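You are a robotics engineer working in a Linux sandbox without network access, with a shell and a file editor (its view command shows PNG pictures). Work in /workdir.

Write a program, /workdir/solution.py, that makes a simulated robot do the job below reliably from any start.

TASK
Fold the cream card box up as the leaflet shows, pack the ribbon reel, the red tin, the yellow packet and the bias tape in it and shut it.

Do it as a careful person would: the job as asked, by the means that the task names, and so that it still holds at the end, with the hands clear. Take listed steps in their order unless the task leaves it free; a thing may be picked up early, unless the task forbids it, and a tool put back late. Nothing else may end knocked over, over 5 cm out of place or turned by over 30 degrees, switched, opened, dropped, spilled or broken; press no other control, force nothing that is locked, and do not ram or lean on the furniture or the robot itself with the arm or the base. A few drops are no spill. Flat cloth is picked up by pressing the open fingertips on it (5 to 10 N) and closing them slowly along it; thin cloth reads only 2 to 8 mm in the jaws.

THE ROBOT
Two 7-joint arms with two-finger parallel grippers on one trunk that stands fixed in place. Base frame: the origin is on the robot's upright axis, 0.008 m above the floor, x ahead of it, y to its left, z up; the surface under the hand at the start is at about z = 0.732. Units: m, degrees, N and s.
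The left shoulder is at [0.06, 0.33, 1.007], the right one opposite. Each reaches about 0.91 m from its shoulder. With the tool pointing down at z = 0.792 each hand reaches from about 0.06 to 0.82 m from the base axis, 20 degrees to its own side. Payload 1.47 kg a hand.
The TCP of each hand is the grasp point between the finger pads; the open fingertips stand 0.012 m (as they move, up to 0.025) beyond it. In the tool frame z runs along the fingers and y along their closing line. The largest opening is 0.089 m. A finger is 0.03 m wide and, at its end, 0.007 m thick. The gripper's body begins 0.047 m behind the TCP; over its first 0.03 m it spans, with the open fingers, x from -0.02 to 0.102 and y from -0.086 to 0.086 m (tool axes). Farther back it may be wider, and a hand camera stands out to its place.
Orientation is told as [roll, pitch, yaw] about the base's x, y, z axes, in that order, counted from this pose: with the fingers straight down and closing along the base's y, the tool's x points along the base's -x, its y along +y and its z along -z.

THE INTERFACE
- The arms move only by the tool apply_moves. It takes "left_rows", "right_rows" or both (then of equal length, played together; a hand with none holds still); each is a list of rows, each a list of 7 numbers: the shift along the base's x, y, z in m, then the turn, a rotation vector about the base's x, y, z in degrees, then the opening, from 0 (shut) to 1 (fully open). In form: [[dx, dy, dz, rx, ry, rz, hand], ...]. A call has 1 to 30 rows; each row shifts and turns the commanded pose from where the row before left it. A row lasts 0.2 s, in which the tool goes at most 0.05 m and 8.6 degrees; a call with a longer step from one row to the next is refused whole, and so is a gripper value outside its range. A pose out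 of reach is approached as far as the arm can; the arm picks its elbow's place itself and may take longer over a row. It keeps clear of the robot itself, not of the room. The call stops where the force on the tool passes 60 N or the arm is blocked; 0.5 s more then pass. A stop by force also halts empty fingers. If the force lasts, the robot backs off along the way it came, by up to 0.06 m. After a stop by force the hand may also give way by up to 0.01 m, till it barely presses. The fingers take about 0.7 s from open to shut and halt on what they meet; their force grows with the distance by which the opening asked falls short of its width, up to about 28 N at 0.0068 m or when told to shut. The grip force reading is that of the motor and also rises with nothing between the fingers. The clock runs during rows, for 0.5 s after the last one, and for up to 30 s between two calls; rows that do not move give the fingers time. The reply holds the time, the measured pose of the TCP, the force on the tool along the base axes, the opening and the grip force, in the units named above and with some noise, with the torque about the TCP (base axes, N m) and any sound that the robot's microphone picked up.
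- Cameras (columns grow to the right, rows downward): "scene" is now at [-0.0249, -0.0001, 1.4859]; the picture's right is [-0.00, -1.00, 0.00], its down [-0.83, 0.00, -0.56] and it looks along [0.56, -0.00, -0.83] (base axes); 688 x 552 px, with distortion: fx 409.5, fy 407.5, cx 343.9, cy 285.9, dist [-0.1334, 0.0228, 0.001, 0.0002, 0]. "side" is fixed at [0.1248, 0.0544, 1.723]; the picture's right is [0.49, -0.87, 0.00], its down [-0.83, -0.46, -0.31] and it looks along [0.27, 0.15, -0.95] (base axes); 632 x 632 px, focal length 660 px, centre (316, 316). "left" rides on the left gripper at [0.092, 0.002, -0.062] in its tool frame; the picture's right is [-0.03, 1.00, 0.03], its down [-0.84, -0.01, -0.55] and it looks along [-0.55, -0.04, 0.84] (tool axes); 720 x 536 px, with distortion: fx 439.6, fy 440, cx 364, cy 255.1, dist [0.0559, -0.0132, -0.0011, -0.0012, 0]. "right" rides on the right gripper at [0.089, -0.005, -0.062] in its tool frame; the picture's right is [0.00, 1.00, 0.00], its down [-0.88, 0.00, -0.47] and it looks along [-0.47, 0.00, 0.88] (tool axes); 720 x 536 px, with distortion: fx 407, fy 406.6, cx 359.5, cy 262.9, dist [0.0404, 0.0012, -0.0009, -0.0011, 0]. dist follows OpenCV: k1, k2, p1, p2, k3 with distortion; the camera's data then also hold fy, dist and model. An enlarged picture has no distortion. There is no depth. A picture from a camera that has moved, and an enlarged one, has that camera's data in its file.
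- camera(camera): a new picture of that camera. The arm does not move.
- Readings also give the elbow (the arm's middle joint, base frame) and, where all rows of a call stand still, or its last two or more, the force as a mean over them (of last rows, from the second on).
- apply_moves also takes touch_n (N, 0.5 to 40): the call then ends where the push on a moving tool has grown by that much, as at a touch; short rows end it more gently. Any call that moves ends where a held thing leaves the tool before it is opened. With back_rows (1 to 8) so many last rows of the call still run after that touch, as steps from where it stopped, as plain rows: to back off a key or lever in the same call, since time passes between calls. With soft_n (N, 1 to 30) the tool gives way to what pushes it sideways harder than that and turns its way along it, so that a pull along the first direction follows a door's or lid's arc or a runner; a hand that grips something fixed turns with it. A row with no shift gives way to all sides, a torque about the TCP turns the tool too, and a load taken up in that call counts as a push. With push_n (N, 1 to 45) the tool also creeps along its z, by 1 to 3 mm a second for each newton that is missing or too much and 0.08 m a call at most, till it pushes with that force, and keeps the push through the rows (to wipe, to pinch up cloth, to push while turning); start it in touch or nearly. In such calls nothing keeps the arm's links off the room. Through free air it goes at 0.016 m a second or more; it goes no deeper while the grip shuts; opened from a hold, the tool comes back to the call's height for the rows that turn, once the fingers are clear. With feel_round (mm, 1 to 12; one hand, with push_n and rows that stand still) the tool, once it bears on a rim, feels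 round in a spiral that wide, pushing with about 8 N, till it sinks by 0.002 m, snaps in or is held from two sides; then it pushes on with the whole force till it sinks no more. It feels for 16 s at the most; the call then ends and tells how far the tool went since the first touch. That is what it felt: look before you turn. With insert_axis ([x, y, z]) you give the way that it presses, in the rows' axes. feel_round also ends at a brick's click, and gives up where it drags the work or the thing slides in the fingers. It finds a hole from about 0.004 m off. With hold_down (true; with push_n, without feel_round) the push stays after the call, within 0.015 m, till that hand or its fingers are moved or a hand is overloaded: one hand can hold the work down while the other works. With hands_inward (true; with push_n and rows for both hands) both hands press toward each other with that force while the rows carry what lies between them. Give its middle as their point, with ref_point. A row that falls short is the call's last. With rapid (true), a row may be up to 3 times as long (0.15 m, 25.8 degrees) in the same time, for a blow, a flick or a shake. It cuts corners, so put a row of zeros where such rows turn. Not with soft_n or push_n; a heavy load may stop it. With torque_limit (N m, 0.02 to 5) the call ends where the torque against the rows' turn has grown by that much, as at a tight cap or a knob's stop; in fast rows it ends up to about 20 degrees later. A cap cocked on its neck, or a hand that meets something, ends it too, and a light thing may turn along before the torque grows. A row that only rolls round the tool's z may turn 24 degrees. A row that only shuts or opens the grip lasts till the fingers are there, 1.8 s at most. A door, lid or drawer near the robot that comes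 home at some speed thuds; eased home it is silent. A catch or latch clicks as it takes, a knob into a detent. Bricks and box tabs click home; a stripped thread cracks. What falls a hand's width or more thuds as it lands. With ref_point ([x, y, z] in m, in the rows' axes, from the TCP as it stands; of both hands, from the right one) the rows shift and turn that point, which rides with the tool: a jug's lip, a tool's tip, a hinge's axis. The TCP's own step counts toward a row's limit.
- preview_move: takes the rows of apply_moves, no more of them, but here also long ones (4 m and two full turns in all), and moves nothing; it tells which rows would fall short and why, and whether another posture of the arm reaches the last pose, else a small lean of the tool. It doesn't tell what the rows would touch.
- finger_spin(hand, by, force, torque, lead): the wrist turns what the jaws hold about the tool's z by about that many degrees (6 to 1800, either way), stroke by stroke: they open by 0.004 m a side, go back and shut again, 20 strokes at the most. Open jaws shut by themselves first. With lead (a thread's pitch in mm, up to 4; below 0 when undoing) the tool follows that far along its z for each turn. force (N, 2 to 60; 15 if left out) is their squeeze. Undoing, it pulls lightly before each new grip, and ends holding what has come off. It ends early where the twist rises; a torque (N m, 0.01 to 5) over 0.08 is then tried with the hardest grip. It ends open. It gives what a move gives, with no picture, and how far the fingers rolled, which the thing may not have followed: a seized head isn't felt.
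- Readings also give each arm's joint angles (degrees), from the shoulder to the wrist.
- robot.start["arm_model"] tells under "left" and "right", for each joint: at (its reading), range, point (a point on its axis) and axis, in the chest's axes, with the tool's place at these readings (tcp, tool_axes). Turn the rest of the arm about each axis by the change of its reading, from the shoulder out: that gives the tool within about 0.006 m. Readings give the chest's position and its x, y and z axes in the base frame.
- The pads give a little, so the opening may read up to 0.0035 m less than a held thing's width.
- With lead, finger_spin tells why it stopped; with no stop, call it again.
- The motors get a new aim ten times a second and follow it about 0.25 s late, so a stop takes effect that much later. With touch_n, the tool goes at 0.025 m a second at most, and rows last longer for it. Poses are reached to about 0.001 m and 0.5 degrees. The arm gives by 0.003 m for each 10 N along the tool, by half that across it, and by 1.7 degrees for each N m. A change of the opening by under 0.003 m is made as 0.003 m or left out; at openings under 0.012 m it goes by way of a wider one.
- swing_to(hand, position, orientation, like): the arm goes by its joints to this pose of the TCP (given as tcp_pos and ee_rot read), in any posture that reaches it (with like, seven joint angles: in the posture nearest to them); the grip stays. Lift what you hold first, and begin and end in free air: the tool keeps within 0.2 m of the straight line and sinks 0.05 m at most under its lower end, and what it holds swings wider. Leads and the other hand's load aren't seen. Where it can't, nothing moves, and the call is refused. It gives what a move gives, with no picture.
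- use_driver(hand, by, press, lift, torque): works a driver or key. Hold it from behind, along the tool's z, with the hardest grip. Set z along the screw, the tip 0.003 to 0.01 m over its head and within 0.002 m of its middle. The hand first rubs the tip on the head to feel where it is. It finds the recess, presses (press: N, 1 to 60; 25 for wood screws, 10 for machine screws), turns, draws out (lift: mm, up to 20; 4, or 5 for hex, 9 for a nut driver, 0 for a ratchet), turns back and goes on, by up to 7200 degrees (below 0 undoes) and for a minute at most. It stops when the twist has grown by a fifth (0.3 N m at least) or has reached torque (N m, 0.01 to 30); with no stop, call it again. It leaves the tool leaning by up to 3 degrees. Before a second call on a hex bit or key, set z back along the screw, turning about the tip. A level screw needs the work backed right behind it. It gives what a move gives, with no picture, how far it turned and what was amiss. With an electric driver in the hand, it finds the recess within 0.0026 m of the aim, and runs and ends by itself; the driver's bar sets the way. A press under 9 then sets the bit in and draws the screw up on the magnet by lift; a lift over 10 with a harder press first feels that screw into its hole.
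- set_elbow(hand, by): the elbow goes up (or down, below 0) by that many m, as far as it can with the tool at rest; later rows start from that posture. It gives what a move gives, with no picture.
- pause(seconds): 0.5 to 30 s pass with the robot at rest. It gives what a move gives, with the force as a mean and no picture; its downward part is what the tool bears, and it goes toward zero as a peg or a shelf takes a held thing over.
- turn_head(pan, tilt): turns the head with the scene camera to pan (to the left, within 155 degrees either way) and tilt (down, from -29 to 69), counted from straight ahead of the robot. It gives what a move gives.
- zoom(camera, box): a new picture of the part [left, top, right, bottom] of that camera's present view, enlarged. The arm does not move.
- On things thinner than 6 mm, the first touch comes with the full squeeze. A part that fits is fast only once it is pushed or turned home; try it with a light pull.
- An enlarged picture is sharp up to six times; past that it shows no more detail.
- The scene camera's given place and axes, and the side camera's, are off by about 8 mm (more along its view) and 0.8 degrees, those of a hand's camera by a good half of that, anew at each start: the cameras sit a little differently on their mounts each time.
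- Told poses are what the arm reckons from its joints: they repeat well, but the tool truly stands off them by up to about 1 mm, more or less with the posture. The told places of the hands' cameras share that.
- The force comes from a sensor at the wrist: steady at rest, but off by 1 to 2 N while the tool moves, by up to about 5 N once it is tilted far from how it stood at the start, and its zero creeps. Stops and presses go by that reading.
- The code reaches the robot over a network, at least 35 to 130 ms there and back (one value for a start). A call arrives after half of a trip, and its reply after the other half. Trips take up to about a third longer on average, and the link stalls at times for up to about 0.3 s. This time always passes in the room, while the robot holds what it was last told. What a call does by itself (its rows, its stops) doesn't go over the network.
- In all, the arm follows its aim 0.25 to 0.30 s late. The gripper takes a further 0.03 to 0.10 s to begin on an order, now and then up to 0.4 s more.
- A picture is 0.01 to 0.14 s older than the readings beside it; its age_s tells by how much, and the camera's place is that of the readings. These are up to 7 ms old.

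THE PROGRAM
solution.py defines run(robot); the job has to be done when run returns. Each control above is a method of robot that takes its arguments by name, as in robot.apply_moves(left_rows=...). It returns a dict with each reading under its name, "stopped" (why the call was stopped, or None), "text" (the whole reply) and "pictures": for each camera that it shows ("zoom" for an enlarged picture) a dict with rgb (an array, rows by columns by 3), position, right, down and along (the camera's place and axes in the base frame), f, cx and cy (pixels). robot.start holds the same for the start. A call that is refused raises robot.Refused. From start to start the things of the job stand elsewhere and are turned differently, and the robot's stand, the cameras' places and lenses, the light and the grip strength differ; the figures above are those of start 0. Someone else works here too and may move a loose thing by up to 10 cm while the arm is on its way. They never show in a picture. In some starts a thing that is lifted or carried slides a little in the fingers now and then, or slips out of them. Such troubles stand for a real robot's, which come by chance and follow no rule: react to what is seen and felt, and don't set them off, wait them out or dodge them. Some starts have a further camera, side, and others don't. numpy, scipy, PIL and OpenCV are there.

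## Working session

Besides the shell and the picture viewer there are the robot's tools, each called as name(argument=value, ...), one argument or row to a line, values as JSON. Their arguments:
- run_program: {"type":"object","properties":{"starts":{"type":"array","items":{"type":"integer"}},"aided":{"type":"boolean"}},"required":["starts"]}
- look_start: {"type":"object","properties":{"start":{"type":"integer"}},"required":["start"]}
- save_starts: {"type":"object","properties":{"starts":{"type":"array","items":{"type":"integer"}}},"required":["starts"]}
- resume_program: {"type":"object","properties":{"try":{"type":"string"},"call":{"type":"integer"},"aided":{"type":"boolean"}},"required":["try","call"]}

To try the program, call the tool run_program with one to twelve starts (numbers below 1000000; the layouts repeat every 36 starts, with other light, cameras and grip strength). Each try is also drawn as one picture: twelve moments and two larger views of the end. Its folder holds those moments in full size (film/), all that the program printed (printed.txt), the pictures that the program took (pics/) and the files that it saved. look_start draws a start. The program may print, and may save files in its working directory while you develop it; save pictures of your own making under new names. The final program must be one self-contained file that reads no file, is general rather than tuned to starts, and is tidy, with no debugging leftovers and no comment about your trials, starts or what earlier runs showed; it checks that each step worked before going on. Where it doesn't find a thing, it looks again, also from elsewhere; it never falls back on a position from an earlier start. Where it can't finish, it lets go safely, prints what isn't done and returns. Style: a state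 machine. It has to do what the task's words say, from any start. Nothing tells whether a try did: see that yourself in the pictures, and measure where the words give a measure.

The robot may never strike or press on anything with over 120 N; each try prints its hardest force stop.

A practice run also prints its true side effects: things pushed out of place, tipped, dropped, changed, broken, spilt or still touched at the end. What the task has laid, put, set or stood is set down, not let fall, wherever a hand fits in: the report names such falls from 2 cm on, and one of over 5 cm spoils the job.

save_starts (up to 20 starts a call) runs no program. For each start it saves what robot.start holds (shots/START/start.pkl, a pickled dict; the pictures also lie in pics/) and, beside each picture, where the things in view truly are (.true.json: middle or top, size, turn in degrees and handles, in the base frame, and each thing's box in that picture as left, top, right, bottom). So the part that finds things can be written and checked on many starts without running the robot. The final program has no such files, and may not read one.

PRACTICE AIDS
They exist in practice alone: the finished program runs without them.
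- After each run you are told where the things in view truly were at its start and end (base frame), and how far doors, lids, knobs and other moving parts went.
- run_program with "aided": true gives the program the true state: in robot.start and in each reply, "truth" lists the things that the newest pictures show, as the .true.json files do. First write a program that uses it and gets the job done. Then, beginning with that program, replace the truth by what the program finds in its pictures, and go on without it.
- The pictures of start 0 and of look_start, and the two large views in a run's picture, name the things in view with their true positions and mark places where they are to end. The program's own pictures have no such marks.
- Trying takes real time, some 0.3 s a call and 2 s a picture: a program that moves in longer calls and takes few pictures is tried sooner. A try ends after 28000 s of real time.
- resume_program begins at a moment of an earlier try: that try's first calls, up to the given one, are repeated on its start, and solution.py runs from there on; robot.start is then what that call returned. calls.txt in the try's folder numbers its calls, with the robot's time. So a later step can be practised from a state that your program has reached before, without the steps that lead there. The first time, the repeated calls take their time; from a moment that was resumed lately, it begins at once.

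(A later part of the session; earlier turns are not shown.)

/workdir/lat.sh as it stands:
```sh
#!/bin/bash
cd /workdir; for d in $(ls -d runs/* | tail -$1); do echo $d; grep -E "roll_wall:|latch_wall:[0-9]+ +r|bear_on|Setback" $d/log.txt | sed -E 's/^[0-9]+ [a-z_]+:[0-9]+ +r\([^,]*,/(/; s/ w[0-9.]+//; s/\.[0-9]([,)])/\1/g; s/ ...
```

```bash
cd /workdir && ./lat.sh 3
```

```text
runs/088_start66
(-82,87) F(-2,-2,4) F=91 T=16 I=48|(-55,44) F(2,4,1) F=89 T=24 I=126|(-63,45) F(5,14,-0) T=32 I=131 box(-8,-4,5,0)|(-65,39) F(1,11,3) F=91 T=41 I=128 box(-8,-5,5,0)|(-67,33) F(-4,10,10) T=51 I=124|(-67,28) F(-1,10,34) T=70 I=107|(-70,30) F(1,11,4) I=111|(-70,27) F(-1,10,33) T=86 I=95 ok|(-66,32) F(0,0,0) box(-8,-4,5,0) STOP|(-55,95) F(0,0,0)|
runs/089_start67
(-80,87) F(-2,-3,4) F=90 T=18 I=46|(-54,44) F(2,3,0) F=88 T=84 I=76|(-58,46) F(5,15,-0) I=80|(-57,41) F(-2,16,5)|(-57,35) F(-5,19,10)|(-55,33) F(-6,18,40) I=83 STOP|Setback in rolling the inner wall into its slots: the move was stopped: stopped in row 24 (right hand): the arm was blocked; the commanded pose is now the measured one.|
runs/090_start68
(-80,87) F(-3,-3,5) F=91 T=22 I=41|(-54,44) F(1,4,1) F=89 T=92 I=68|(-56,47) F(4,18,0) box(-0,-0,-0,0)|(-56,42) F(-0,17,6) I=70 box(-1,-1,-0,0)|(-56,35) F(-5,20,11) T=91 box(-0,-1,-0,0)|(-54,35) F(-7,19,45) box(-0,-4,-0,0) STOP|Setback in rolling the inner wall into its slots: the move was stopped: stopped in row 24 (right hand): the arm was blocked; the commanded pose is now the measured one.|
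```

```bash
cd /workdir && wc -l src/*.py && cat src/f_job.py
```

```text
  142 src/a_model.py
  316 src/b_vision.py
  226 src/c_arms.py
  119 src/d_plan.py
  149 src/e_eyes.py
  642 src/f_job.py
 1594 total


# ---------------------------------------------------------------- the job

WALL_TOP = 57
EAR_SPLAY = -13
SET_TIME = 8
CREASE_TORQUE = 210
RIM_LOAD = 22
TABS = 2
SLOTS = {REEL: (28, 40), TAPE: (-39, 33), TIN: (-33, -37), PACKET: (37, -31)}


class State(Enum):
    SURVEY = "finding the blank and the items"
    PLACE_BLANK = "laying the blank within reach"
    SIDES = "folding up the sides"
    BACK_EARS = "folding in the back ears"
    FRONT_EARS = "folding in the front ears"
    FRONT_WALL = "folding up the front wall"
    INNER_WALL = "rolling the inner wall into its slots"
    PLACE_TRAY = "bringing the lid within reach"
    WINGS = "folding up the lid's wings"
    FLAP = "folding up the lid's flap"
    PACK = "packing the items"
    SHUT = "shutting the lid"
    DONE = "done"


class Job:
    """The state machine: each state's method does a step, checks it and names the next state."""

    def __init__(self, robot):
        self.arms = Arms(robot)
        self.bench = Bench(self.arms)
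        self.seats = {}
        self.shunned = {name: [] for name in SLOTS}
        self.effort = 1.0

    @property
    def box(self):
        return self.bench.box

    def run(self, state=State.SURVEY):
        setbacks, upset = Counter(), False
        while state is not State.DONE:
            try:
                if upset:
                    self.recover(state)
                self.effort = 1 + 0.15 * min(setbacks[state], 2)
                state, upset = getattr(self, state.name.lower())(), False
            except Setback as setback:
                print(f"Setback in {state.value}: {setback}.")
                setbacks[state] += 1
                upset = True
                if setbacks[state] > (8 if state is State.PACK else 4):
                    return self.give_up(state)
        print("The box is folded, packed and shut.")

    def recover(self, state):
        self.let_go()
        if state is State.SURVEY:
            self.bench.turn_head()
        else:
            self.bench.find_again()

    def give_up(self, state):
        with contextlib.suppress(Setback):
            self.let_go()
        states = list(State)
        print("Not done:", ", ".join(left.value for left in states[states.index(state):-1]) + ".")

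    def let_go(self):
        """Set down what is held, take the load off the box and draw the hands up and apart."""
        if self.arms.carrying:
            self.set_down(self.arms.aim[RIGHT].position[2] - self.box.z)
        for hand in HANDS:
            self.unload(hand)
        for hand in HANDS:
            above = self.arms.aim[hand].no_lower_than(self.box.z + 260)
            self.arms.move(hand, [above.shifted(20 * heading(self.box.yaw + FACING[hand]))], pace=20)
            self.arms.resync(hand)

    # ------------------------------------------------------------ shared moves

    def travel(self, hand, goal):
        self.arms.travel(hand, goal, self.box.z + CLEAR_HEIGHT)

    def against(self, hand, pose, force):
        return self.arms.against(hand, pose, self.box.vector(force))

    def force(self, hand):
        return self.arms.force(hand) @ turn(UP, self.box.yaw)

    def hold(self, hand, v, lean, load, height):
        """Press the box down with shut fingers on its middle line, leaning away from the other hand."""
        tip = Tip(self.box, FACING[hand], SHUT, lean * heading(FACING[hand]))
        seat = tip.at((0, v, height + 13 * sin(lean)))
        self.travel(hand, seat.shifted(5 * UP))
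        self.seats[hand] = seat
        self.arms.move(hand, [self.against(hand, seat, load * UP)], pace=5, settle=2)

    def off_seat(self, hand):
        return (self.arms.pose(hand).position - self.seats[hand].position) @ turn(UP, self.box.yaw)

    def brace(self, hand, force):
        """Press on the seat, ready for the sideways push of the other hand."""
        if abs(self.off_seat(hand)[2]) > 4:
            raise Setback("the holding hand is not on the box")
        self.arms.bear(hand, self.box.vector(force))

    def unload(self, hand):
        if hand in self.seats:
            self.arms.move(hand, [self.seats.pop(hand)], pace=5, settle=2)

    def pin(self, hand, v, lean, watch):
        """Hold the box with one hand while the other watches that it is where it should be."""
        self.bench.locate(OTHER[hand], watch)
        aimed_at = self.box.point((0, v, 0))
        self.hold(hand, v, lean, 18, CARD)
        self.brace(hand, 36 * UP)
        self.bench.locate(OTHER[hand], watch)
        if span(self.box.point((0, v, 0)) - aimed_at) > 8:
            raise Setback("the box moved before it was held")

    def withdraw(self, hand, v):
        self.unload(hand)
        self.travel(hand, Tip(self.box, FACING[hand]).at((0, v, CLEAR_HEIGHT)))

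    # ------------------------------------------------------------ folding

    def pry(self, hand, pad, hinge, outward, length, angle):
        """Push a pad on a flat panel's edge, toward its crease, and swing it up by friction.

        The crease then keeps the edge high enough for a finger to get under it.
        Where the pad slips off, it pushes harder.
        """
        def at(radius, height, push=0, support=0):
            return self.against(hand, pad.at(hinge + radius * outward + height * UP),
                                push * outward + support * UP)

        def swung(a):
            bend = min(a / 15, 1) * CREASE_TORQUE / length
            return at((length - 1) * cos(a), base + (length - 1) * sin(a),
                      extra + squeeze * cos(a) + bend * sin(a), squeeze * sin(a) - bend * cos(a))

        self.travel(hand, at(length + 6, 5))
        for squeeze, load in ((14, 36), (17, 41), (20, 45)):
            self.brace(OTHER[hand], load * UP - 0.45 * squeeze * outward)
            extra, approach = 0, [at(length + 6, 0, 0, 4), at(length + 2, 0, 1, 4)]
            for path in (approach, []):
                self.arms.move(hand, path + [at(length - 1, 0, squeeze + extra, 3)], pace=3, settle=2)
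                extra += np.clip(squeeze - self.force(hand) @ outward, -5, 5)
            base = pad.where(self.arms.pose(hand))[2]
            self.arms.move(hand, [swung(a) for a in range(0, angle + 1, 4)])
            lifted = self.force(hand) @ outward > 2
            self.arms.move(hand, [at((length + 3) * cos(0.8 * angle), (length + 3) * sin(0.8 * angle)),
                                  at(length + 6, length * sin(0.4 * angle))])
            if lifted:
                return
        raise Setback("the pad slips off the card's edge")

    def fold_up(self, name, along, length, overfold=None):
        """Stand a panel up with the left hand.  An overfold (angle, force) makes it stay upright."""
        panel = PANELS[name]
        outward = heading(panel.outward)
        facing = 0 if panel.outward == 90 else 90
        hinge = np.array([*panel.hinge, 0]) + along * heading(facing)
        pad = Tip(self.box, facing, OPEN, 3 * outward, OPEN / 2 * sin(facing - panel.outward))
        pitch = 15 * heading(facing) if overfold else UPRIGHT
        lever = length - 12

        def at(radius, height, pitched=0):
            return pad.at(hinge + radius * outward + height * UP, lean=pad.lean + pitched * pitch)

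        def on_face(a, gap=0):
            return at(lever * cos(a) + 1.5 * sin(a), 1.5 + gap + lever * sin(a) - 1.5 * cos(a), 1)

        if self.bench.folds.get(name, 0) < 15:
            self.pry(LEFT, pad, hinge, outward, length, 48)
        else:
            self.travel(LEFT, at(length + 6, 15))
        self.arms.move(LEFT, [at(length + 5, length * sin(18) - 12)]
                       + [at((length - 6) * cos(a), (length - 6) * sin(a) - 10) for a in (20, 30, 40)]
                       + [at(length * cos(a) - 3, length * sin(a) - 10.5, (a - 40) / 50)
                          for a in range(50, 91, 10)], settle=2)
        if self.force(LEFT) @ outward < 1.8:
            raise Setback("the panel did not come up")
        if overfold:
            top, press = overfold
            self.arms.move(LEFT, [self.against(LEFT, on_face(a), np.interp(a, (133, top), (5, press * self.effort))
                                               * (sin(a) * outward - cos(a) * UP))
                                  for a in (100, 110, 120, 128, *np.linspace(134, top, 4))], settle=2)
            self.arms.call("pause", seconds=SET_TIME)
            self.arms.move(LEFT, [on_face(a, 2) for a in range(top, 59, -10)])
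        else:
            self.arms.move(LEFT, [at(length, 35)])

    def fold_ear(self, hand, su, sv):
        """Sweep an ear round its corner and pinch it against its side, so that it stays in.

        That makes the side sag, so the outer finger stands it upright again.
        """
        tip = Tip(self.box, FACING[hand])

        def at(inward, beyond, opening, height=22):
            return tip.at((su * (86.5 - inward), sv * (78.2 + beyond), height), opening=opening)

        self.travel(hand, at(-52, 55, SHUT, 9))
        self.arms.move(hand, [at(44 * sin(a) - 14, 44 * cos(a) + 16, SHUT, 9 + 8 * sin(a))
                              for a in range(0, 79, 13)], pace=10, settle=2)
        self.arms.move(hand, [at(20, 25, 20), at(10, 25, 40)] + [at(0, 25, 60)] * 3 + [at(0, -30, 60)],
                       pace=10, settle=2)
        self.arms.move(hand, [at(0, -30, opening) for opening in (45, 30, 20, 12)], settle=2)
        self.arms.move(hand, [at(0, -30, opening) for opening in (30, 45, 60, 80, 80)]
                       + [at(36, -30, 80, 40), at(40, -30, 80, 40)], pace=8, settle=2)
        self.arms.move(hand, [at(34, -30, 80, 42), at(34, -30, 80, 100)], pace=20)

    def survey(self):
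        self.bench.survey()
        return State.PLACE_BLANK

    def place_blank(self):
        place = self.make_room(TRAY_STAGE, LID_STAGE)
        if place != self.box:
            self.withdraw(RIGHT, -200)
            self.bench.locate(LEFT, 130)
            self.carry_blank(place)
            self.bench.locate(LEFT, 130)
            self.check_place(place)
        return State.SIDES

    def sides(self):
        self.withdraw(RIGHT, -200)
        self.pin(RIGHT, -30, 25, watch=130)
        for su in (FAR, NEAR):
            if self.bench.folds.get(("side", su), 0) < 80:
                self.fold_up(("side", su), 38, 53.2, overfold=(146, 17))
                self.bench.folds.update({("ear", su, sv): EAR_SPLAY for sv in (BACK, FRONT)})
                self.bench.check_fold(("side", su), 80, LEFT, 130)
        return State.BACK_EARS

    def back_ears(self):
        if RIGHT not in self.seats:
            self.pin(RIGHT, -30, 25, watch=130)
        self.fold_ears(LEFT, BACK)
        self.withdraw(RIGHT, -200)
        return State.FRONT_EARS

    def front_ears(self):
        self.hold_for_front()
        self.fold_ears(RIGHT, FRONT)
        return State.FRONT_WALL

    def fold_ears(self, hand, sv):
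        for su in (FAR, NEAR):
            if self.bench.folds.get(("ear", su, sv), 0) < 80:
                self.fold_ear(hand, su, sv)
                self.bench.check_fold(("ear", su, sv), 80, hand, 130 * sv)

    def hold_for_front(self):
        if LEFT not in self.seats:
            self.pin(LEFT, 45, 20, watch=-130)

    def front_wall(self):
        """Raise the front wall; it is too long to pry, so its last panel is pried first."""
        self.hold_for_front()
        outward = heading(-90)
        pad = Tip(self.box, 0, OPEN, 3 * outward, OPEN / 2)

        def at(radius, angle, drop):
            return pad.at((0, -81.5 - radius * cos(angle), radius * sin(angle) - drop))

        if "inner" not in self.bench.folds:
            self.pry(RIGHT, pad, 138 * outward, outward, 54.2, 56)
            self.bench.folds["inner"] = 20
        else:
            self.travel(RIGHT, at(116, 0, -2))
        self.arms.move(RIGHT, [at(116, 0, -2)] * 2 + [at(103, a, 12) for a in range(10, 81, 5)], settle=2)
        loaded = self.force(RIGHT)
        self.arms.move(RIGHT, [at(116, a, 0) for a in (60, 45, 30)], settle=2)
        if np.linalg.norm(loaded - self.force(RIGHT)) < 1:
            raise Setback("the front wall did not come up")
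        self.bench.folds.update(front=25, rim=3)
        return State.INNER_WALL

    def inner_wall(self):
        self.hold_for_front()
        if self.bench.folds["inner"] < 45:
            self.roll_wall()
            self.latch_wall(NEAR)
        elif self.arms.clicks < TABS:
            self.roll_wall_again()
            self.latch_wall(FAR)
        self.withdraw(LEFT, 200)
        return State.PLACE_TRAY

    def low_finger(self, v, height, push=0, press=0, side=NEAR):
        """Pose of the open right hand, canted to one side so that its other finger clears the walls."""
        finger = Tip(self.box, 9 * side - 90, OPEN, 32 * heading(90 - 81 * side), -48 * side)
        return self.against(RIGHT, finger.at((8 * side, v, height)), (0, push, press))

    def roll_wall(self):
        """Push the front wall upright, fold its rim, and roll its inner part down behind the ears."""
        def rolling(edge, rim, inner, lever):
            """The fingertip's back or front edge on the inner wall, with the creases at these angles."""
            slope, force = rim + inner, CREASE_TORQUE / (lever + 5)
            return self.low_finger(-81.5 + 6.7 * sin(rim) + lever * sin(slope) - 1.5 * cos(slope) - 15 * edge,
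                                   56.6 + 6.7 * cos(rim) + lever * cos(slope) + 1.5 * sin(slope),
                                   -force * cos(slope - 15), force * sin(slope - 15))

        self.travel(RIGHT, self.low_finger(-220, 28))
        self.arms.move(RIGHT, [self.low_finger(-98 - 90 * cos(a), 3 + 90 * sin(a)) for a in range(20, 71, 10)]
                       + [self.low_finger(-98, 84)] + [rolling(BACK, a, 48, 16) for a in (15, 25, 35)],
                       pace=10, settle=2)
        if np.linalg.norm(self.force(RIGHT)) < 1.5:
            raise Setback("the finger missed the wall")
        self.bench.folds.update(front=45, rim=10, inner=25)
        # The finger keeps sliding toward the free edge, so that its drag holds the front wall upright.
        steps = (40, 52, 14), (42, 58, 30), (43, 67, 35), (44, 76, 40), (46, 85, 44), (47, 96, 45), (50, 116, 42)
        self.arms.move(RIGHT, [rolling(BACK, 38, 52, 16)] + [rolling(FRONT, *step) for step in steps], pace=4)

    def roll_wall_again(self):
        """Worked creases are limp, so one finger holds the wall upright while the other rolls."""
        def straddle(heel, toe):
            gap = np.subtract(toe, heel)
            return Tip(self.box, 0, span(gap), bearing(gap) * heading(-90)).at((0, *(heel + gap / 2)))

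        def pivot(angle):
            lean = np.interp(angle, (30, 54), (0, 32)) * heading(90 - angle)
            return Tip(self.box, -angle, OPEN, lean, -48).at((angle / 10, 12 * sin(angle) - 73, 20))
< truncated lines 340-358 >
... wall got away from the finger")
        self.bench.folds.update(rim=35, inner=65)
        if self.force(RIGHT)[2] > 12:
            raise Setback("the inner wall is caught on a side")
        bear_on((13, 11, 0), settle=3)
        for push in (13, 15, 17):
            bear_on((9, push, 7), settle=3)
            bear_on((8, push - 1, 30), (7, push - 4, 42), settle=10)
            if self.arms.clicks >= TABS:
                self.bench.folds.update(front=90, rim=90, inner=90)
                self.arms.move(RIGHT, [self.low_finger(v, height, side=side)
                                       for v, height in ((-59, 9), (-55, 20), (-50, 70))], pace=5)
                return
        raise Setback("the tabs did not click into their slots")

    def place_tray(self):
        place = self.make_room(LID_STAGE)
        if place != self.box:
            self.bench.locate(RIGHT, -130)
            self.draw_tray(place)
            self.bench.locate(RIGHT, -130)
            self.check_place(place)
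        return State.WINGS

    def wings(self):
        self.pin(RIGHT, 168, 25, watch=310)
        for su in (FAR, NEAR):
            if self.bench.folds.get(("wing", su), 0) < 85:
                self.fold_up(("wing", su), 238, 45, overfold=(151, 5))
                self.bench.check_fold(("wing", su), 85, LEFT, 310)
        self.unload(RIGHT)
        return State.FLAP

    def flap(self):
        """The flap is left springy, so that it will bear on the front wall and keep the lid shut."""
        self.pin(RIGHT, 146, 25, watch=310)
        self.fold_up("flap", 0, 45)
        self.bench.folds["flap"] = 45
        self.withdraw(LEFT, 310)
        self.withdraw(RIGHT, -100)
        return State.PACK

    # ------------------------------------------------------------ moving the box

    def make_room(self, *stages):
        """Choose the box's place for the first stage, and park the items that are in its way."""
        bench, moves, start = self.bench, [], self.box
        for stage in stages:
            place = choose_place(stage, start, bench.room, bench.items.values())
            moves.append((stage, start, place))
            start = place
        clear = np.min([clearance(*move, WORKSPACE.xy) for move in moves], axis=0)
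        for name in SLOTS:
            item = bench.items[name]
            if clearance(*moves[0], item.centre) < item.length / 2 + 5:
                self.arms.stand_aside(LEFT)
                self.park(name, self.pick(name), clear)
        return moves[0][2]

    def way_to(self, place):
        steps = max(span(np.subtract(place, self.box)) / 8, abs(place.yaw - self.box.yaw) / 2, 1)
        return [self.box.toward(place, share) for share in np.linspace(0, 1, int(steps) + 2)[1:]]

    def check_place(self, place):
        if span(np.subtract(place, self.box)) > 15 or abs(place.yaw - self.box.yaw) > 5:
            raise Setback("the box did not follow the hand")

    def carry_blank(self, place):
        """Clamp the flat blank lightly between a pad of each hand, edge to edge, and slide it."""
        edges = {LEFT: np.array([-123, 138.1, 0]), RIGHT: np.array([-83, -192.2, 0])}
        outward = {hand: heading(FACING[hand]) for hand in HANDS}
        pads = {hand: Tip(self.box, 0, OPEN, 3 * outward[hand], -OPEN / 2 * outward[hand][1]) for hand in HANDS}

        def play(steps, **options):
            self.arms.move_both({hand: [
                self.arms.against(hand, pads[hand].at(edges[hand] + gap * outward[hand] + height * UP, frame=box),
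                                  box.vector(push * outward[hand] + support * UP))
                for box, gap, height, push, support in steps] for hand in HANDS}, **options)

        for hand in HANDS:
            self.travel(hand, pads[hand].at(edges[hand] + 5 * outward[hand] + 6 * UP))
        play([(self.box, 5, 0, 0, 4)] * 3 + [(self.box, 2, 0, 1, 3), (self.box, -0.5, 0, 6, 3)], pace=3, settle=3)
        for lift in (1.2, 1):
            edges = {hand: pads[hand].where(self.arms.pose(hand)) for hand in HANDS}
            play([(self.box, 0, lift, 5.5, 0)], settle=3)
        way = self.way_to(place)
        for first in range(0, len(way), 6):
            if min(self.force(hand) @ outward[hand] for hand in HANDS) < 1.5:
                raise Setback("the blank is not between the pads")
            play([(box, 0, 0.5, 5.5, 0) for box in way[first:first + 6]], settle=2)
            self.bench.box = way[first:first + 6][-1]
        play([(place, 0, 0.5, 0, 0), (place, 4, 0.5, 0, 0), (place, 5, 12, 0, 0)], pace=4)

    def draw_tray(self, place):
        """Take the tray by its front wall and slide it."""
        tip, grip = Tip(self.box, 0, 6), (0, -78, 35)
        self.travel(RIGHT, tip.at(grip, opening=40))
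        self.arms.move(RIGHT, [tip.at(grip)], settle=4)
        if self.arms.pose(RIGHT).opening < 6.5:
            self.arms.move(RIGHT, [tip.at(grip, opening=40)], settle=2)
            raise Setback("the front wall is not in the fingers")
        self.arms.move(RIGHT, [tip.at(grip, frame=box) for box in self.way_to(place)], settle=1)
        self.bench.box = place
        self.arms.move(RIGHT, [tip.at(grip, frame=place, opening=40)], settle=2)

    # ------------------------------------------------------------ moving the items

    def plan_grasp(self, name, former=None):
        bench = self.bench
        return choose_grasp(bench.items[name], bench.others(name), bench.room, bench.from_walls,
                            self.shunned[name], former)

    def home_in(self, name):
        """Hover over an item, till it is seen to lie right under the fingers."""
        bench, grasp = self.bench, None
        view = bench.view_from(RIGHT, bench.items[name].centre + 120 * UP, self.plan_grasp(name).facing)
        for _ in range(5):
            seen = name in bench.measure_items(view)
            if not seen:
                self.shunned[name] += [grasp.facing] if grasp else []
                bench.spot_items(bench.overview(), [name])
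            grasp = self.plan_grasp(name, grasp)
            hover, aim = grasp.at(bench.items[name].centre + 60 * UP), self.arms.aim[RIGHT]
            if seen and np.linalg.norm(hover.position - aim.position) < 4 and abs(wrap(hover.facing - aim.facing)) < 8:
                return grasp
            self.travel(RIGHT, hover)
            view = bench.view(RIGHT)
        raise Setback(f"the {name} cannot be seen from close by")

    def pick(self, name):
        grasp = self.home_in(name)
        low = grasp.at(self.bench.items[name].centre)
        self.arms.move(RIGHT, [low.shifted(25 * UP)], pace=20)
        if self.arms.move(RIGHT, [low], pace=5, touch_n=7):
            self.shunned[name] += [grasp.facing, grasp.facing + 180]
            raise Setback(f"the fingers met something beside the {name}")
        # Packets would crush in a hard grip, and the jaws make small steps only from wider open.
        for opening in grasp.width - np.arange(4, 15, 1.5):
            self.arms.move(RIGHT, [low._replace(opening=opening + slack) for slack in (4, 4, 4, 0)], settle=3)
            if self.arms.grip(RIGHT) > (8 if name in ROUND else 3.5):
                self.arms.carrying = True
                self.shunned[name].clear()
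                return grasp
        self.arms.move(RIGHT, [low], settle=2)
        raise Setback(f"the {name} is not in the fingers")

    def carry(self, name, grasp, spot, facing):
        """Carry the held item low, but over the box's walls, to a spot, and set it down."""
        item, start, path = self.bench.items[name], self.arms.aim[RIGHT], []
        goal = grasp._replace(facing=facing, opening=start.opening).at(spot)
        for pose in [start] * 2 + self.arms.track(RIGHT, [goal], 20, 8):
            over_box = outside([(90, -85, 335)], self.box, pose.position) < item.length / 2 + 45
            path.append(pose.shifted(UP * (WALL_TOP + 12 if over_box and "front" in self.bench.folds else 32)))
        self.arms.move(RIGHT, path, pace=20, settle=1)
        if self.arms.grip(RIGHT) < 1:
            raise Setback(f"the {name} slipped out of the fingers")
        self.set_down(path[-1].position[2] - goal.position[2] + 4)
        self.bench.items[name] = item._replace(centre=spot, yaw=item.yaw + facing - grasp.facing)

    def set_down(self, depth):
        """Lower the held item till it stands on something, and open just enough to leave it."""
        aim = self.arms.aim[RIGHT]
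        self.arms.carrying = False
        if self.arms.grip(RIGHT) >= 1:
            self.arms.move(RIGHT, [aim.shifted(-depth * UP)], pace=5, touch_n=4)
            loose = self.arms.aim[RIGHT]._replace(opening=self.arms.pose(RIGHT).opening + 9)
            self.arms.move(RIGHT, [loose], settle=3)
            self.arms.move(RIGHT, [loose.shifted(70 * UP)], pace=20)

    def park(self, name, grasp, clear):
        """Set the held item down on a free spot, turned so that it is easy to take again."""
        item = self.bench.items[name]
        spot = choose_parking(item, self.bench.others(name), self.bench.room, clear)
        spin = 0 if name in ROUND else wrap(bearing(spot - SHOULDER[RIGHT]) - 90 - item.yaw, 180)
        self.carry(name, grasp, spot, allowed_facing(RIGHT, spot, grasp.facing + spin))

    def is_packed(self, name):
        """Whether an item lies in the box, clear of where the wings and the flap will go."""
        item = self.bench.items[name]
        lining, _ = along_outline(np.array([(80, -67, 0), (80, 76, 0), (-80, 76, 0), (-80, -67, 0)]))
        return self.bench.in_box(item) and item.distance(self.box.point(lining)).min() > 0

    def pack(self):
        """Move one item; the state comes again till a look into the box shows all four."""
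        bench = self.bench
        seen = bench.measure_items(bench.locate(RIGHT, -60))
        unsure = [name for name in SLOTS if self.is_packed(name) and name not in seen]
        if unsure:
            bench.spot_items(bench.overview(), unsure)
        name = next((name for name in SLOTS if not self.is_packed(name)), None)
        if name is None:
            return State.SHUT
        grasp = self.pick(name)
        if grasp.pitch or grasp.width > bench.items[name].width:
            self.park(name, grasp, clearance(LID_STAGE, self.box, self.box, WORKSPACE.xy))
        else:
            self.carry(name, grasp, self.box.point((*SLOTS[name], CARD)), self.box.yaw + FACING[RIGHT])
        return State.PACK

    # ------------------------------------------------------------ shutting

    def shut(self):
        """The left hand swings the lid over and lowers it while the right tucks the flap in."""
        self.bench.locate(RIGHT, -130)
        self.hold_rim()
        self.swing_lid()
        self.tuck_flap()
        self.press_lid()
        if self.bench.measure_items(self.bench.view_over(RIGHT, -60)):
            raise Setback("the lid sprang open")
        for hand in HANDS:
            self.arms.stand_aside(hand)
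        return State.DONE

    def hold_rim(self):
        """Hold the box by the front wall's narrow rim; where the fingers slide off, aim the other way."""
        v = -68
        for _ in range(4):
            self.hold(RIGHT, v, 38, RIM_LOAD, WALL_TOP)
            if abs(self.off_seat(RIGHT)[2]) < 2.5:
                self.brace(RIGHT, RIM_LOAD * UP)
            _, slid, risen = self.off_seat(RIGHT)
            if abs(risen) < 2.5:
                return
            self.unload(RIGHT)
            v -= 3 * np.sign(slid)
        raise Setback("the fingers slide off the front wall")

    def lid_finger(self, v, height, lean):
        """Pose for the outer face of the left hand's leading finger."""
        return Tip(self.box, 0, OPEN, lean * heading(90), 51).at((0, v, height))

    def on_lid(self, along, slope, lean=25, hinge=82):
        return self.lid_finger(hinge - along * cos(slope) + 1.5 * sin(slope),
                               54.3 + along * sin(slope) + 1.5 * cos(slope), lean)

    def swing_lid(self):
        """Push back wall and lid upright by the flap, then slide onto the lid and tip it forward."""
        def under_flap(wall, lid, flap, along):
            lid, flap = wall + lid, wall + lid + flap
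            return self.lid_finger(
                81.6 + 52.9 * cos(wall) + 153.2 * cos(lid) + along * cos(flap) + 1.5 * sin(flap),
                1.5 + 52.9 * sin(wall) + 153.2 * sin(lid) + along * sin(flap) - 1.5 * cos(flap), 20)

        def on_arc(radius, slope, lean):
            return self.lid_finger(82 - radius * cos(slope), 54.4 + radius * sin(slope), lean)

        self.travel(LEFT, self.lid_finger(335, 14, 20))
        self.arms.move(LEFT, [self.lid_finger(312, 14, 20)]
                       + [under_flap(a, min(a, 12), 52, 20) for a in (2, 5, 10, 15, 20, 25, 30)])
        self.arms.move(LEFT, [under_flap(a, 15, 60, 18) for a in range(35, 86, 5)], settle=3)
        self.bench.folds.update(back=49, lid=20)
        self.arms.move(LEFT, [on_arc(167, *step) for step in ((70, 29), (65, 38), (60, 47), (56, 55), (54, 61))],
                       settle=2)
        self.arms.move(LEFT, [on_arc(136, 54, 57)], pace=10, settle=1)
        self.arms.move(LEFT, [self.on_lid(*step) for step in
                              ((128, 47, 43), (114, 46, 37), (100, 45, 31), (84, 44), (84, 38))], settle=3)
        if np.linalg.norm(self.force(LEFT)) > 8:
            raise Setback("the lid is caught on a wall")

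    def tuck_flap(self):
        """The left hand straddles the back corner, which frees the right to push the flap in."""
        holder = Tip(self.box, FACING[RIGHT], SHUT, 38 * heading(FACING[RIGHT]))

        def straddle(lean):
            return Tip(self.box, 0, OPEN, lean * heading(90), -OPEN / 2).at((0, 92, 44))

        def pusher(v, height, lean=0):
            return holder.at((0, v, height), lean=lean * heading(90))

        self.unload(RIGHT)
        self.arms.move(RIGHT, [holder.at((0, -69, 72)), holder.at((0, -150, 72))])
        self.arms.move(LEFT, [self.on_lid(84, 32, hinge=85), self.on_lid(85, 26, hinge=88), straddle(25)],
                       pace=5, settle=3)
        self.arms.move(RIGHT, [pusher(-140, 78, 12)])
        self.arms.move(RIGHT, [pusher(-116, 76, 12), pusher(-98, 65, 8), pusher(-80, 63), pusher(-79, 58)],
                       pace=5, settle=2)
        self.bench.folds["lid"] = 43
        self.arms.move(LEFT, [straddle(13)], swivel=1, settle=2)
        self.arms.move(RIGHT, [pusher(-165, 70)])
        self.arms.move(LEFT, [straddle(16).shifted(self.box.vector((0, 8, 16))), self.lid_finger(120, 150, 20),
                              self.lid_finger(200, 250, 0)])

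    def press_lid(self):
        tip = Tip(self.box, FACING[RIGHT])
        self.travel(RIGHT, tip.at((0, -50, 80)))
        self.arms.move(RIGHT, [tip.at((0, -50, WALL_TOP - 3))], pace=5, settle=10)
        if self.force(RIGHT)[2] > 10:
            raise Setback("the lid does not go down")


def run(robot):
    Job(robot).run()
```

```bash
cd /workdir && sed -n 325,375p src/f_job.py
```

```text
        def straddle(heel, toe):
            gap = np.subtract(toe, heel)
            return Tip(self.box, 0, span(gap), bearing(gap) * heading(-90)).at((0, *(heel + gap / 2)))

        def pivot(angle):
            lean = np.interp(angle, (30, 54), (0, 32)) * heading(90 - angle)
            return Tip(self.box, -angle, OPEN, lean, -48).at((angle / 10, 12 * sin(angle) - 73, 20))

        heels = [(-146, 22), (-140, 8)] + [(-83 - 36 * cos(a), 36 * sin(a)) for a in range(15, 91, 15)]
        path = [straddle(heel, heel + OPEN * heading(32)[:2]) for heel in heels]
        self.travel(RIGHT, path[0])
        self.arms.move(RIGHT, path + [straddle(heels[-1], (-44, 62))], pace=10, settle=4)
        self.arms.move(RIGHT, [straddle((-83, 40 - slope / 10), (-77 + 36 * sin(slope), 57 + 36 * cos(slope)))
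                               for slope in range(100, 166, 5)], settle=2)
        self.arms.move(RIGHT, [straddle((-73 - opening, 22), (-73, 22)) for opening in range(12, 89, 5)]
                       + [pivot(angle) for angle in range(0, 82, 6)])

    def latch_wall(self, side):
        """Keep the inner wall in with the low finger and press the rim with the other, till both tabs click."""
        def bear_on(*steps, settle):
            self.arms.move(RIGHT, [self.low_finger(-60, *step, side) for step in steps], pace=2, settle=settle)

        self.brace(LEFT, (0, -7, 38))
        bear_on((20, 9, 0), settle=2)
        if self.force(RIGHT)[1] < 1.5:
            raise Setback("the inner wall got away from the finger")
        self.bench.folds.update(rim=35, inner=65)
        if self.force(RIGHT)[2] > 12:
            raise Setback("the inner wall is caught on a side")
        bear_on((13, 11, 0), settle=3)
        for push in (13, 15, 17):
            bear_on((9, push, 7), settle=3)
            bear_on((8, push - 1, 30), (7, push - 4, 42), settle=10)
            if self.arms.clicks >= TABS:
                self.bench.folds.update(front=90, rim=90, inner=90)
                self.arms.move(RIGHT, [self.low_finger(v, height, side=side)
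                                       for v, height in ((-59, 9), (-55, 20), (-50, 70))], pace=5)
                return
        raise Setback("the tabs did not click into their slots")

    def place_tray(self):
        place = self.make_room(LID_STAGE)
        if place != self.box:
            self.bench.locate(RIGHT, -130)
            self.draw_tray(place)
            self.bench.locate(RIGHT, -130)
            self.check_place(place)
        return State.WINGS

    def wings(self):
        self.pin(RIGHT, 168, 25, watch=310)
```

```bash
cd /workdir && cat src/e_eyes.py src/c_arms.py
```

```text
# ---------------------------------------------------------------- keeping track of things

CLEAR_HEIGHT = 130
FACING = {LEFT: 90, RIGHT: -90}
HEAD_POSES = ((0, 56), (20, 52), (-20, 52), (0, 42))


class Bench:
    """What is known of the table, the box and the items, and the looks that keep it true."""

    def __init__(self, arms):
        self.arms = arms
        self.cameras, self.folds, self.items = {}, {}, {}
        self.box = Frame(520, 100, TABLE_Z, 0)
        self.room = None
        self.head_poses = itertools.cycle(HEAD_POSES)

    def view(self, camera):
        return View(self.cameras[camera], self.arms.call("camera", camera=camera)["pictures"][camera])

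    def close_up(self, scene, v, radius):
        """An enlarged picture of the box from the head."""
        pixels = scene.project(self.box.point([(0, v, 0) + radius * heading(a) for a in range(0, 360, 30)]))
        corners = np.clip([pixels.min(0), pixels.max(0)], 0, scene.rgb.shape[1::-1])
        reply = self.arms.call("zoom", camera=SCENE, box=corners.astype(int).ravel().tolist())
        return View(scene.camera, reply["pictures"]["zoom"])

    def turn_head(self):
        pan, tilt = next(self.head_poses)
        self.arms.call("turn_head", pan=pan, tilt=tilt)

    def view_from(self, hand, position, facing):
        position = within_reach(hand, position, UPRIGHT_REACH)
        pose = Pose(position, allowed_facing(hand, position, facing), UPRIGHT, OPEN)
        self.arms.travel(hand, pose, self.box.z + CLEAR_HEIGHT)
        return self.view(hand)

    def view_over(self, hand, v):
        return self.view_from(hand, self.box.point((0, v, 190)), self.box.yaw + FACING[hand])

    def overview(self):
        for hand in HANDS:
            self.arms.stand_aside(hand)
        return self.view(SCENE)

    def survey(self):
        """Find the flat blank, feel its height, calibrate the cameras on it and map the table."""
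        self.cameras = {SCENE: Camera(1), LEFT: Camera(0.6), RIGHT: Camera(0.6)}
        scene = self.overview()
        ahead = abs(WORKSPACE.xy - (560, 120)).max(-1) <= 260
        scene.learn_colours(ahead, ahead)
        self.box = search_box(scene, Frame(520, 100, TABLE_Z, 0), {}, 350, 180)
        if fit_box(scene, self.box, {}).match.share < 0.3:
            raise Setback("the blank is not in view")
        views = [self.close_up(scene, 60, 330)]
        self.box = self.box._replace(z=self.feel_height())
        from_blank = distance_from_blank(self.box)
        for hand, v, facing in ((RIGHT, -150, -90), (LEFT, 150, -70), (LEFT, 130, 90)):
            views.append(self.view_from(hand, self.box.point((-30, v, 210)), self.box.yaw + facing))
            views[-1].learn_colours(from_blank < -25, from_blank < 90)
        matches = [view.match(sight_box(view, self.box, {}, 70, 6).box, {}, 20) for view in views]
        for reach in (16, 8, 4, 3, 3):
            self.box, misfit = calibrate([match for match in matches if match.share > 0.3], self.box)
            matches = [view.match(self.box, {}, reach) for view in views]
        if misfit > 1.5 or sum(match.share > 0.3 for match in matches) < 3:
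            raise Setback("the views of the blank disagree")
        self.room = map_table(scene, self.box)
        self.spot_items(scene, SLOTS)

    def feel_height(self):
        tip = Tip(self.box, FACING[LEFT])
        self.arms.travel(LEFT, tip.at((-30, 50, 35)), self.box.z + CLEAR_HEIGHT)
        if not self.arms.move(LEFT, [tip.at((-30, 50, -25))], pace=3, touch_n=3):
            raise Setback("the finger did not meet the blank")
        height = self.box.z + tip.where(self.arms.pose(LEFT))[2] - CARD
        self.arms.rise(LEFT, height + CLEAR_HEIGHT)
        self.arms.stand_aside(LEFT)
        return height

    def spot_items(self, scene, names):
        """Rough places of items from the head, which is turned if one does not show."""
        grid = Grid((550, 0), 500, 2)
        on_table = WORKSPACE.read(self.room, grid.xy) > -5
        for _ in HEAD_POSES:
            found = {name: find_item(scene, name, self.box.z, grid, on_table) for name in names}
            for name, item in found.items():
                if item:
                    self.items[name] = item._replace(length=USUAL_SIZE[name][0], width=USUAL_SIZE[name][1])
            names = [name for name, item in found.items() if not item]
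            if not names:
                return
            self.turn_head()
            scene = self.view(SCENE)
        raise Setback("cannot see the " + " or the ".join(names))

    def locate(self, hand, v):
        """Find the box exactly, from a hand that stands over its middle line."""
        for _ in range(3):
            view = self.view_over(hand, v)
            box, match, doubt = sight_box(view, self.box, self.folds, 110, 21)
            if match.share < 0.33 or doubt > 3:
                break
            shift, self.box = span(np.subtract(box, self.box)), box
            if shift < 20:
                return view
        raise Setback("the box is not where it was")

    def check_fold(self, name, least, hand, v):
        """See that a panel which was folded square has stayed up."""
        self.folds[name] = 89
        view = self.locate(hand, v)
        self.folds[name] = measure_fold(view, self.box, self.folds, name)
        if self.folds[name] < least:
            raise Setback(f"the {name[0]} sprang back")

    def find_again(self):
        """Look for the box from the head, with both hands out of the way."""
        scene = self.overview()
        box, match, _ = sight_box(scene, self.box, self.folds, 200, 60)
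        if match.share > 0.2:
            self.box = box

    def in_box(self, item):
        return outside([(85, -80, 80)], self.box, item.centre) == 0

    def measure_items(self, view):
        """Update the items that show whole near where they were; give their names."""
        seen = []
        for name, known in self.items.items():
            grid = Grid(known.centre, 150, 1)
            item = find_item(view, name, self.box.z + CARD * self.in_box(known), grid,
                             WORKSPACE.read(self.room, grid.xy) > -5)
            if item and item.whole and view.shows(item.centre + UP * ITEM_HEIGHT, item.length / 2 + 4):
                self.items[name] = item
                seen.append(name)
        return seen

    def others(self, name):
        return [item for item in self.items.values() if item.name != name]

    def from_walls(self, points):
        """Level distance of points from the parts of the box that stand up."""
        if "front" not in self.folds:
            return np.full(len(points), 100.0)
        local = self.box.local(points)
        tray = abs(np.maximum(abs(local[:, 0]) - 86, abs(local[:, 1]) - 78)) - 4
        return np.minimum(tray, outside([(88, 140, 320)], self.box, points))


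# ---------------------------------------------------------------- the arms

OPEN, SHUT = 88.9, 0.0
UPRIGHT = np.zeros(3)
SHOULDER = {LEFT: np.array([60.0, 330.0, 1007.0]), RIGHT: np.array([60.0, -330.0, 1007.0])}
JOINT_GIVE = np.array([1.3, 0.85, 0.7, 1.15, 2.5, 2.15, 2.0]) * 1e-6
TOOL_GIVE = 0.135
MAX_OFFSET = 35
MAX_TWIST = 158
MAX_ROWS = 30


def tip_length(opening):
    """How far the fingertips stand beyond the TCP; the fingers swing on links."""
    return np.sqrt(55 ** 2 - (opening / 2 - 9) ** 2) - 30


def wrist_twist(hand, position, facing):
    """How far the hand is turned from facing away from its shoulder."""
    return wrap(facing - bearing(position - SHOULDER[hand]))


def allowed_facing(hand, position, facing):
    """The nearest facing that the wrist can take there."""
    twist = wrist_twist(hand, position, facing)
    return facing - twist + np.clip(twist, -MAX_TWIST, MAX_TWIST)


def within_reach(hand, position, reach):
    """The position, drawn toward the shoulder if it is too far off."""
    arm = (position - SHOULDER[hand]) * (1, 1, 0)
    return position - arm * max(0, 1 - reach / span(arm))


class Pose(namedtuple("Pose", "position facing lean opening")):
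    """A TCP pose.  The hand's camera is on the side that it faces; lean is a
    level vector, in degrees, toward which the wrist leans over the fingers."""

    @classmethod
    def from_readings(cls, readings, hand):
        axes = Rotation.from_euler("xyz", readings[hand + "_ee_rot"], degrees=True).as_matrix()
        lean = heading(bearing(axes[:, 2])) * np.degrees(np.arctan2(span(axes[:, 2]), axes[2, 2]))
        facing = bearing(-axes[:, 0] @ turn(np.cross(UP, lean), 1))
        return cls(1000 * np.array(readings[hand + "_tcp_pos"]), facing, lean,
                   1000 * readings[hand + "_width"])

    @property
    def axes(self):
        return turn(np.cross(UP, self.lean), 1) @ turn(UP, self.facing) @ np.diag([1, -1, -1])

    def shifted(self, shift):
        return self._replace(position=self.position + shift)

    def no_lower_than(self, z):
        return self.shifted(UP * max(0, z - self.position[2]))


class Tip(namedtuple("Tip", "frame facing opening lean aside", defaults=(SHUT, UPRIGHT, 0.0))):
    """A spot level with the fingertips, aside along the closing line, guided in some frame."""

    def at(self, point, **changes):
        tip = self._replace(**changes)
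        pose = Pose(tip.frame.point(point), tip.frame.yaw + tip.facing,
                    tip.frame.vector(tip.lean), tip.opening)
        return pose.shifted(-pose.axes @ (0, tip.aside, tip_length(tip.opening)))

    def where(self, pose):
        return self.frame.local(pose.position + pose.axes @ (0, self.aside, tip_length(self.opening)))


class Arms:
    """Moves the hands along lists of poses and keeps track of what was last commanded."""

    def __init__(self, robot):
        self.robot, self.start = robot, robot.start
        self.readings = dict(robot.start)
        self.aim = {hand: self.pose(hand) for hand in HANDS}
        self.carrying = False
        self.clicks = 0

    def call(self, control, **arguments):
        try:
            reply = getattr(self.robot, control)(**arguments)
        except self.robot.Refused as refusal:
            raise Setback(f"{control} was refused: {refusal}") from refusal
        self.readings.update(reply)
        for hand in HANDS:
            if hand + "_mean force" in reply:
                self.readings[hand + "_force"] = reply[hand + "_mean force"]
        self.clicks += str(reply.get("heard")).count("click")
        return reply

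    def pose(self, hand):
        return Pose.from_readings(self.readings, hand)

    def force(self, hand):
        return np.array(self.readings[hand + "_force"])

    def grip(self, hand):
        return self.readings[hand + "_grasp_force"]

    def compliance(self, hand):
        """How far the hand gives way to a force, in mm/N, in the arm's present posture."""
        model = self.start["arm_model"][hand]
        turns = np.subtract(self.readings[hand + "_joint angles"], model["at"])
        frame, origin, joints = np.array(self.start["chest axes"]).T, np.zeros(3), []
        for axis, point, angle in zip(model["axis"], 1000 * np.array(model["point"]), turns):
            pivot = origin + frame @ point
            joints.append((frame @ axis, pivot))
            frame = frame @ turn(axis, angle)
            origin = pivot - frame @ point
        tcp = origin + frame @ model["tcp"] * 1000
        jacobian = np.array([np.cross(axis, tcp - pivot) for axis, pivot in joints])
        along = self.pose(hand).axes[:, 2]
        return (jacobian.T * JOINT_GIVE) @ jacobian + TOOL_GIVE * (np.eye(3) + np.outer(along, along))

    def against(self, hand, pose, force):
        """What to command so that the hand stands at the pose while that force acts on it."""
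        return pose.shifted(-self.compliance(hand) @ force)

    def bear(self, hand, force):
        """Correct the aim of a hand that presses on something, till it feels that force."""
        for _ in range(5):
            missing = force - self.force(hand)
            if np.linalg.norm(missing) < 2.5:
                return
            goal = self.against(hand, self.aim[hand], at_most(missing, 20))
            offset = goal.position - self.pose(hand).position
            goal = goal.shifted(at_most(offset, MAX_OFFSET) - offset)
            if np.linalg.norm(goal.position - self.aim[hand].position) < 0.3:
                return
            self.move(hand, [goal], pace=5, settle=2)

    def resync(self, hand):
        self.aim[hand] = self.pose(hand)._replace(opening=self.aim[hand].opening)

    def track(self, hand, path, pace, swivel):
        """One pose for each row; turns go the way round that the wrist allows."""
        poses = [self.aim[hand]]
        for goal in path:
            start = poses[-1]
            shift, tilt = goal.position - start.position, goal.lean - start.lean
            spin = wrap(goal.facing - start.facing)
            if abs(spin) > 30:
                twist = (wrist_twist(hand, goal.position, goal.facing)
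                         - wrist_twist(hand, start.position, start.facing))
                spin = twist + wrap(spin - twist)
            rows = max(np.linalg.norm(shift) / pace, np.hypot(spin, span(tilt)) / swivel)
            for share in np.linspace(0, 1, max(1, int(np.ceil(rows - 1e-6))) + 1)[1:]:
                poses.append(Pose(start.position + share * shift, start.facing + share * spin,
                                  start.lean + share * tilt, goal.opening))
        return poses[1:]

    def rows(self, hand, poses):
        return [[*((b.position - a.position) / 1000).tolist(),
                 *Rotation.from_matrix(b.axes @ a.axes.T).as_rotvec(degrees=True).tolist(),
                 float(np.clip(b.opening / OPEN, 0, 1))]
                for a, b in zip([self.aim[hand]] + poses, poses)]

    def move_both(self, paths, pace=40, swivel=8, settle=0, **options):
        """Play the hands' paths together, then stand for some rows.  True if a touch ended it."""
        tracks = {hand: self.track(hand, path, pace, swivel) for hand, path in paths.items()}
        count = max(map(len, tracks.values())) + settle
        tracks = {hand: track + track[-1:] * (count - len(track)) for hand, track in tracks.items()}
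        rows = {hand + "_rows": self.rows(hand, track[:MAX_ROWS]) for hand, track in tracks.items()}
        reply = self.call("apply_moves", **rows, **options)
        stop = re.search(r"stopped in row (\d+)", reply["text"])
        played = min(count, int(stop[1]) if stop else MAX_ROWS)
        self.aim.update({hand: track[played - 1] for hand, track in tracks.items()})
        if reply["stopped"]:
            if self.take_stop(reply, list(paths)):
                return True
            played = min(played, count - 1)
        elif "out of reach" in reply["text"]:
            self.take_shortfall(paths)
        rest = {hand: track[played:] for hand, track in tracks.items()}
        return played < count and self.move_both(rest, pace, swivel, **options)

    def move(self, hand, path, **options):
        return self.move_both({hand: path}, **options)

    def take_stop(self, reply, moving):
        """A stop resets the commanded poses, and so also ends the other hand's press."""
        slack = {hand: [self.aim[hand]] for hand in HANDS if hand not in moving and self.lag(hand) > 8}
        if slack:
            self.call("pause", seconds=0.5)
            slack = {hand: path for hand, path in slack.items() if self.force(hand)[2] < 12}
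        for hand in moving + list(slack):
            self.resync(hand)
        touched = "as much as was asked" in reply["text"]
        if not touched and (self.carrying or "held thing left" not in reply["text"]):
            raise Setback(f"the move was stopped: {reply['stopped']}")
        if slack:
            self.move_both(slack, pace=5)
        return touched

    def take_shortfall(self, moving):
        short = [hand for hand in moving if self.lag(hand) > 15]
        for hand in moving:
            self.resync(hand)
        if short:
            raise Setback(f"the {short[0]} hand could not get there")

    def lag(self, hand):
        return np.linalg.norm(self.pose(hand).position - self.aim[hand].position)

    def rise(self, hand, z):
        self.move(hand, [self.aim[hand].no_lower_than(z)])

    def travel(self, hand, goal, z):
        """Go up to height z, across, and down to a goal in free air."""
        above = goal.no_lower_than(z)
        self.move(hand, [self.aim[hand].no_lower_than(z)] * 2 + [above], settle=1)
        if self.lag(hand) > 1.5:
            self.resync(hand)
        if np.linalg.norm(goal.position - self.aim[hand].position) > 0.1:
            self.move(hand, [goal], pace=20)

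    def stand_aside(self, hand):
        """Swing the hand beside its shoulder, out of the head's view and with the elbow up."""
        side = np.sign(SHOULDER[hand][1])
        self.call("swing_to", hand=hand, position=[0.28, 0.47 * side, 1.02],
                  orientation=[0, 0, -90 * side], like=[-33, -44, 0, 145, 0, 79, 57])
        self.resync(hand)
```

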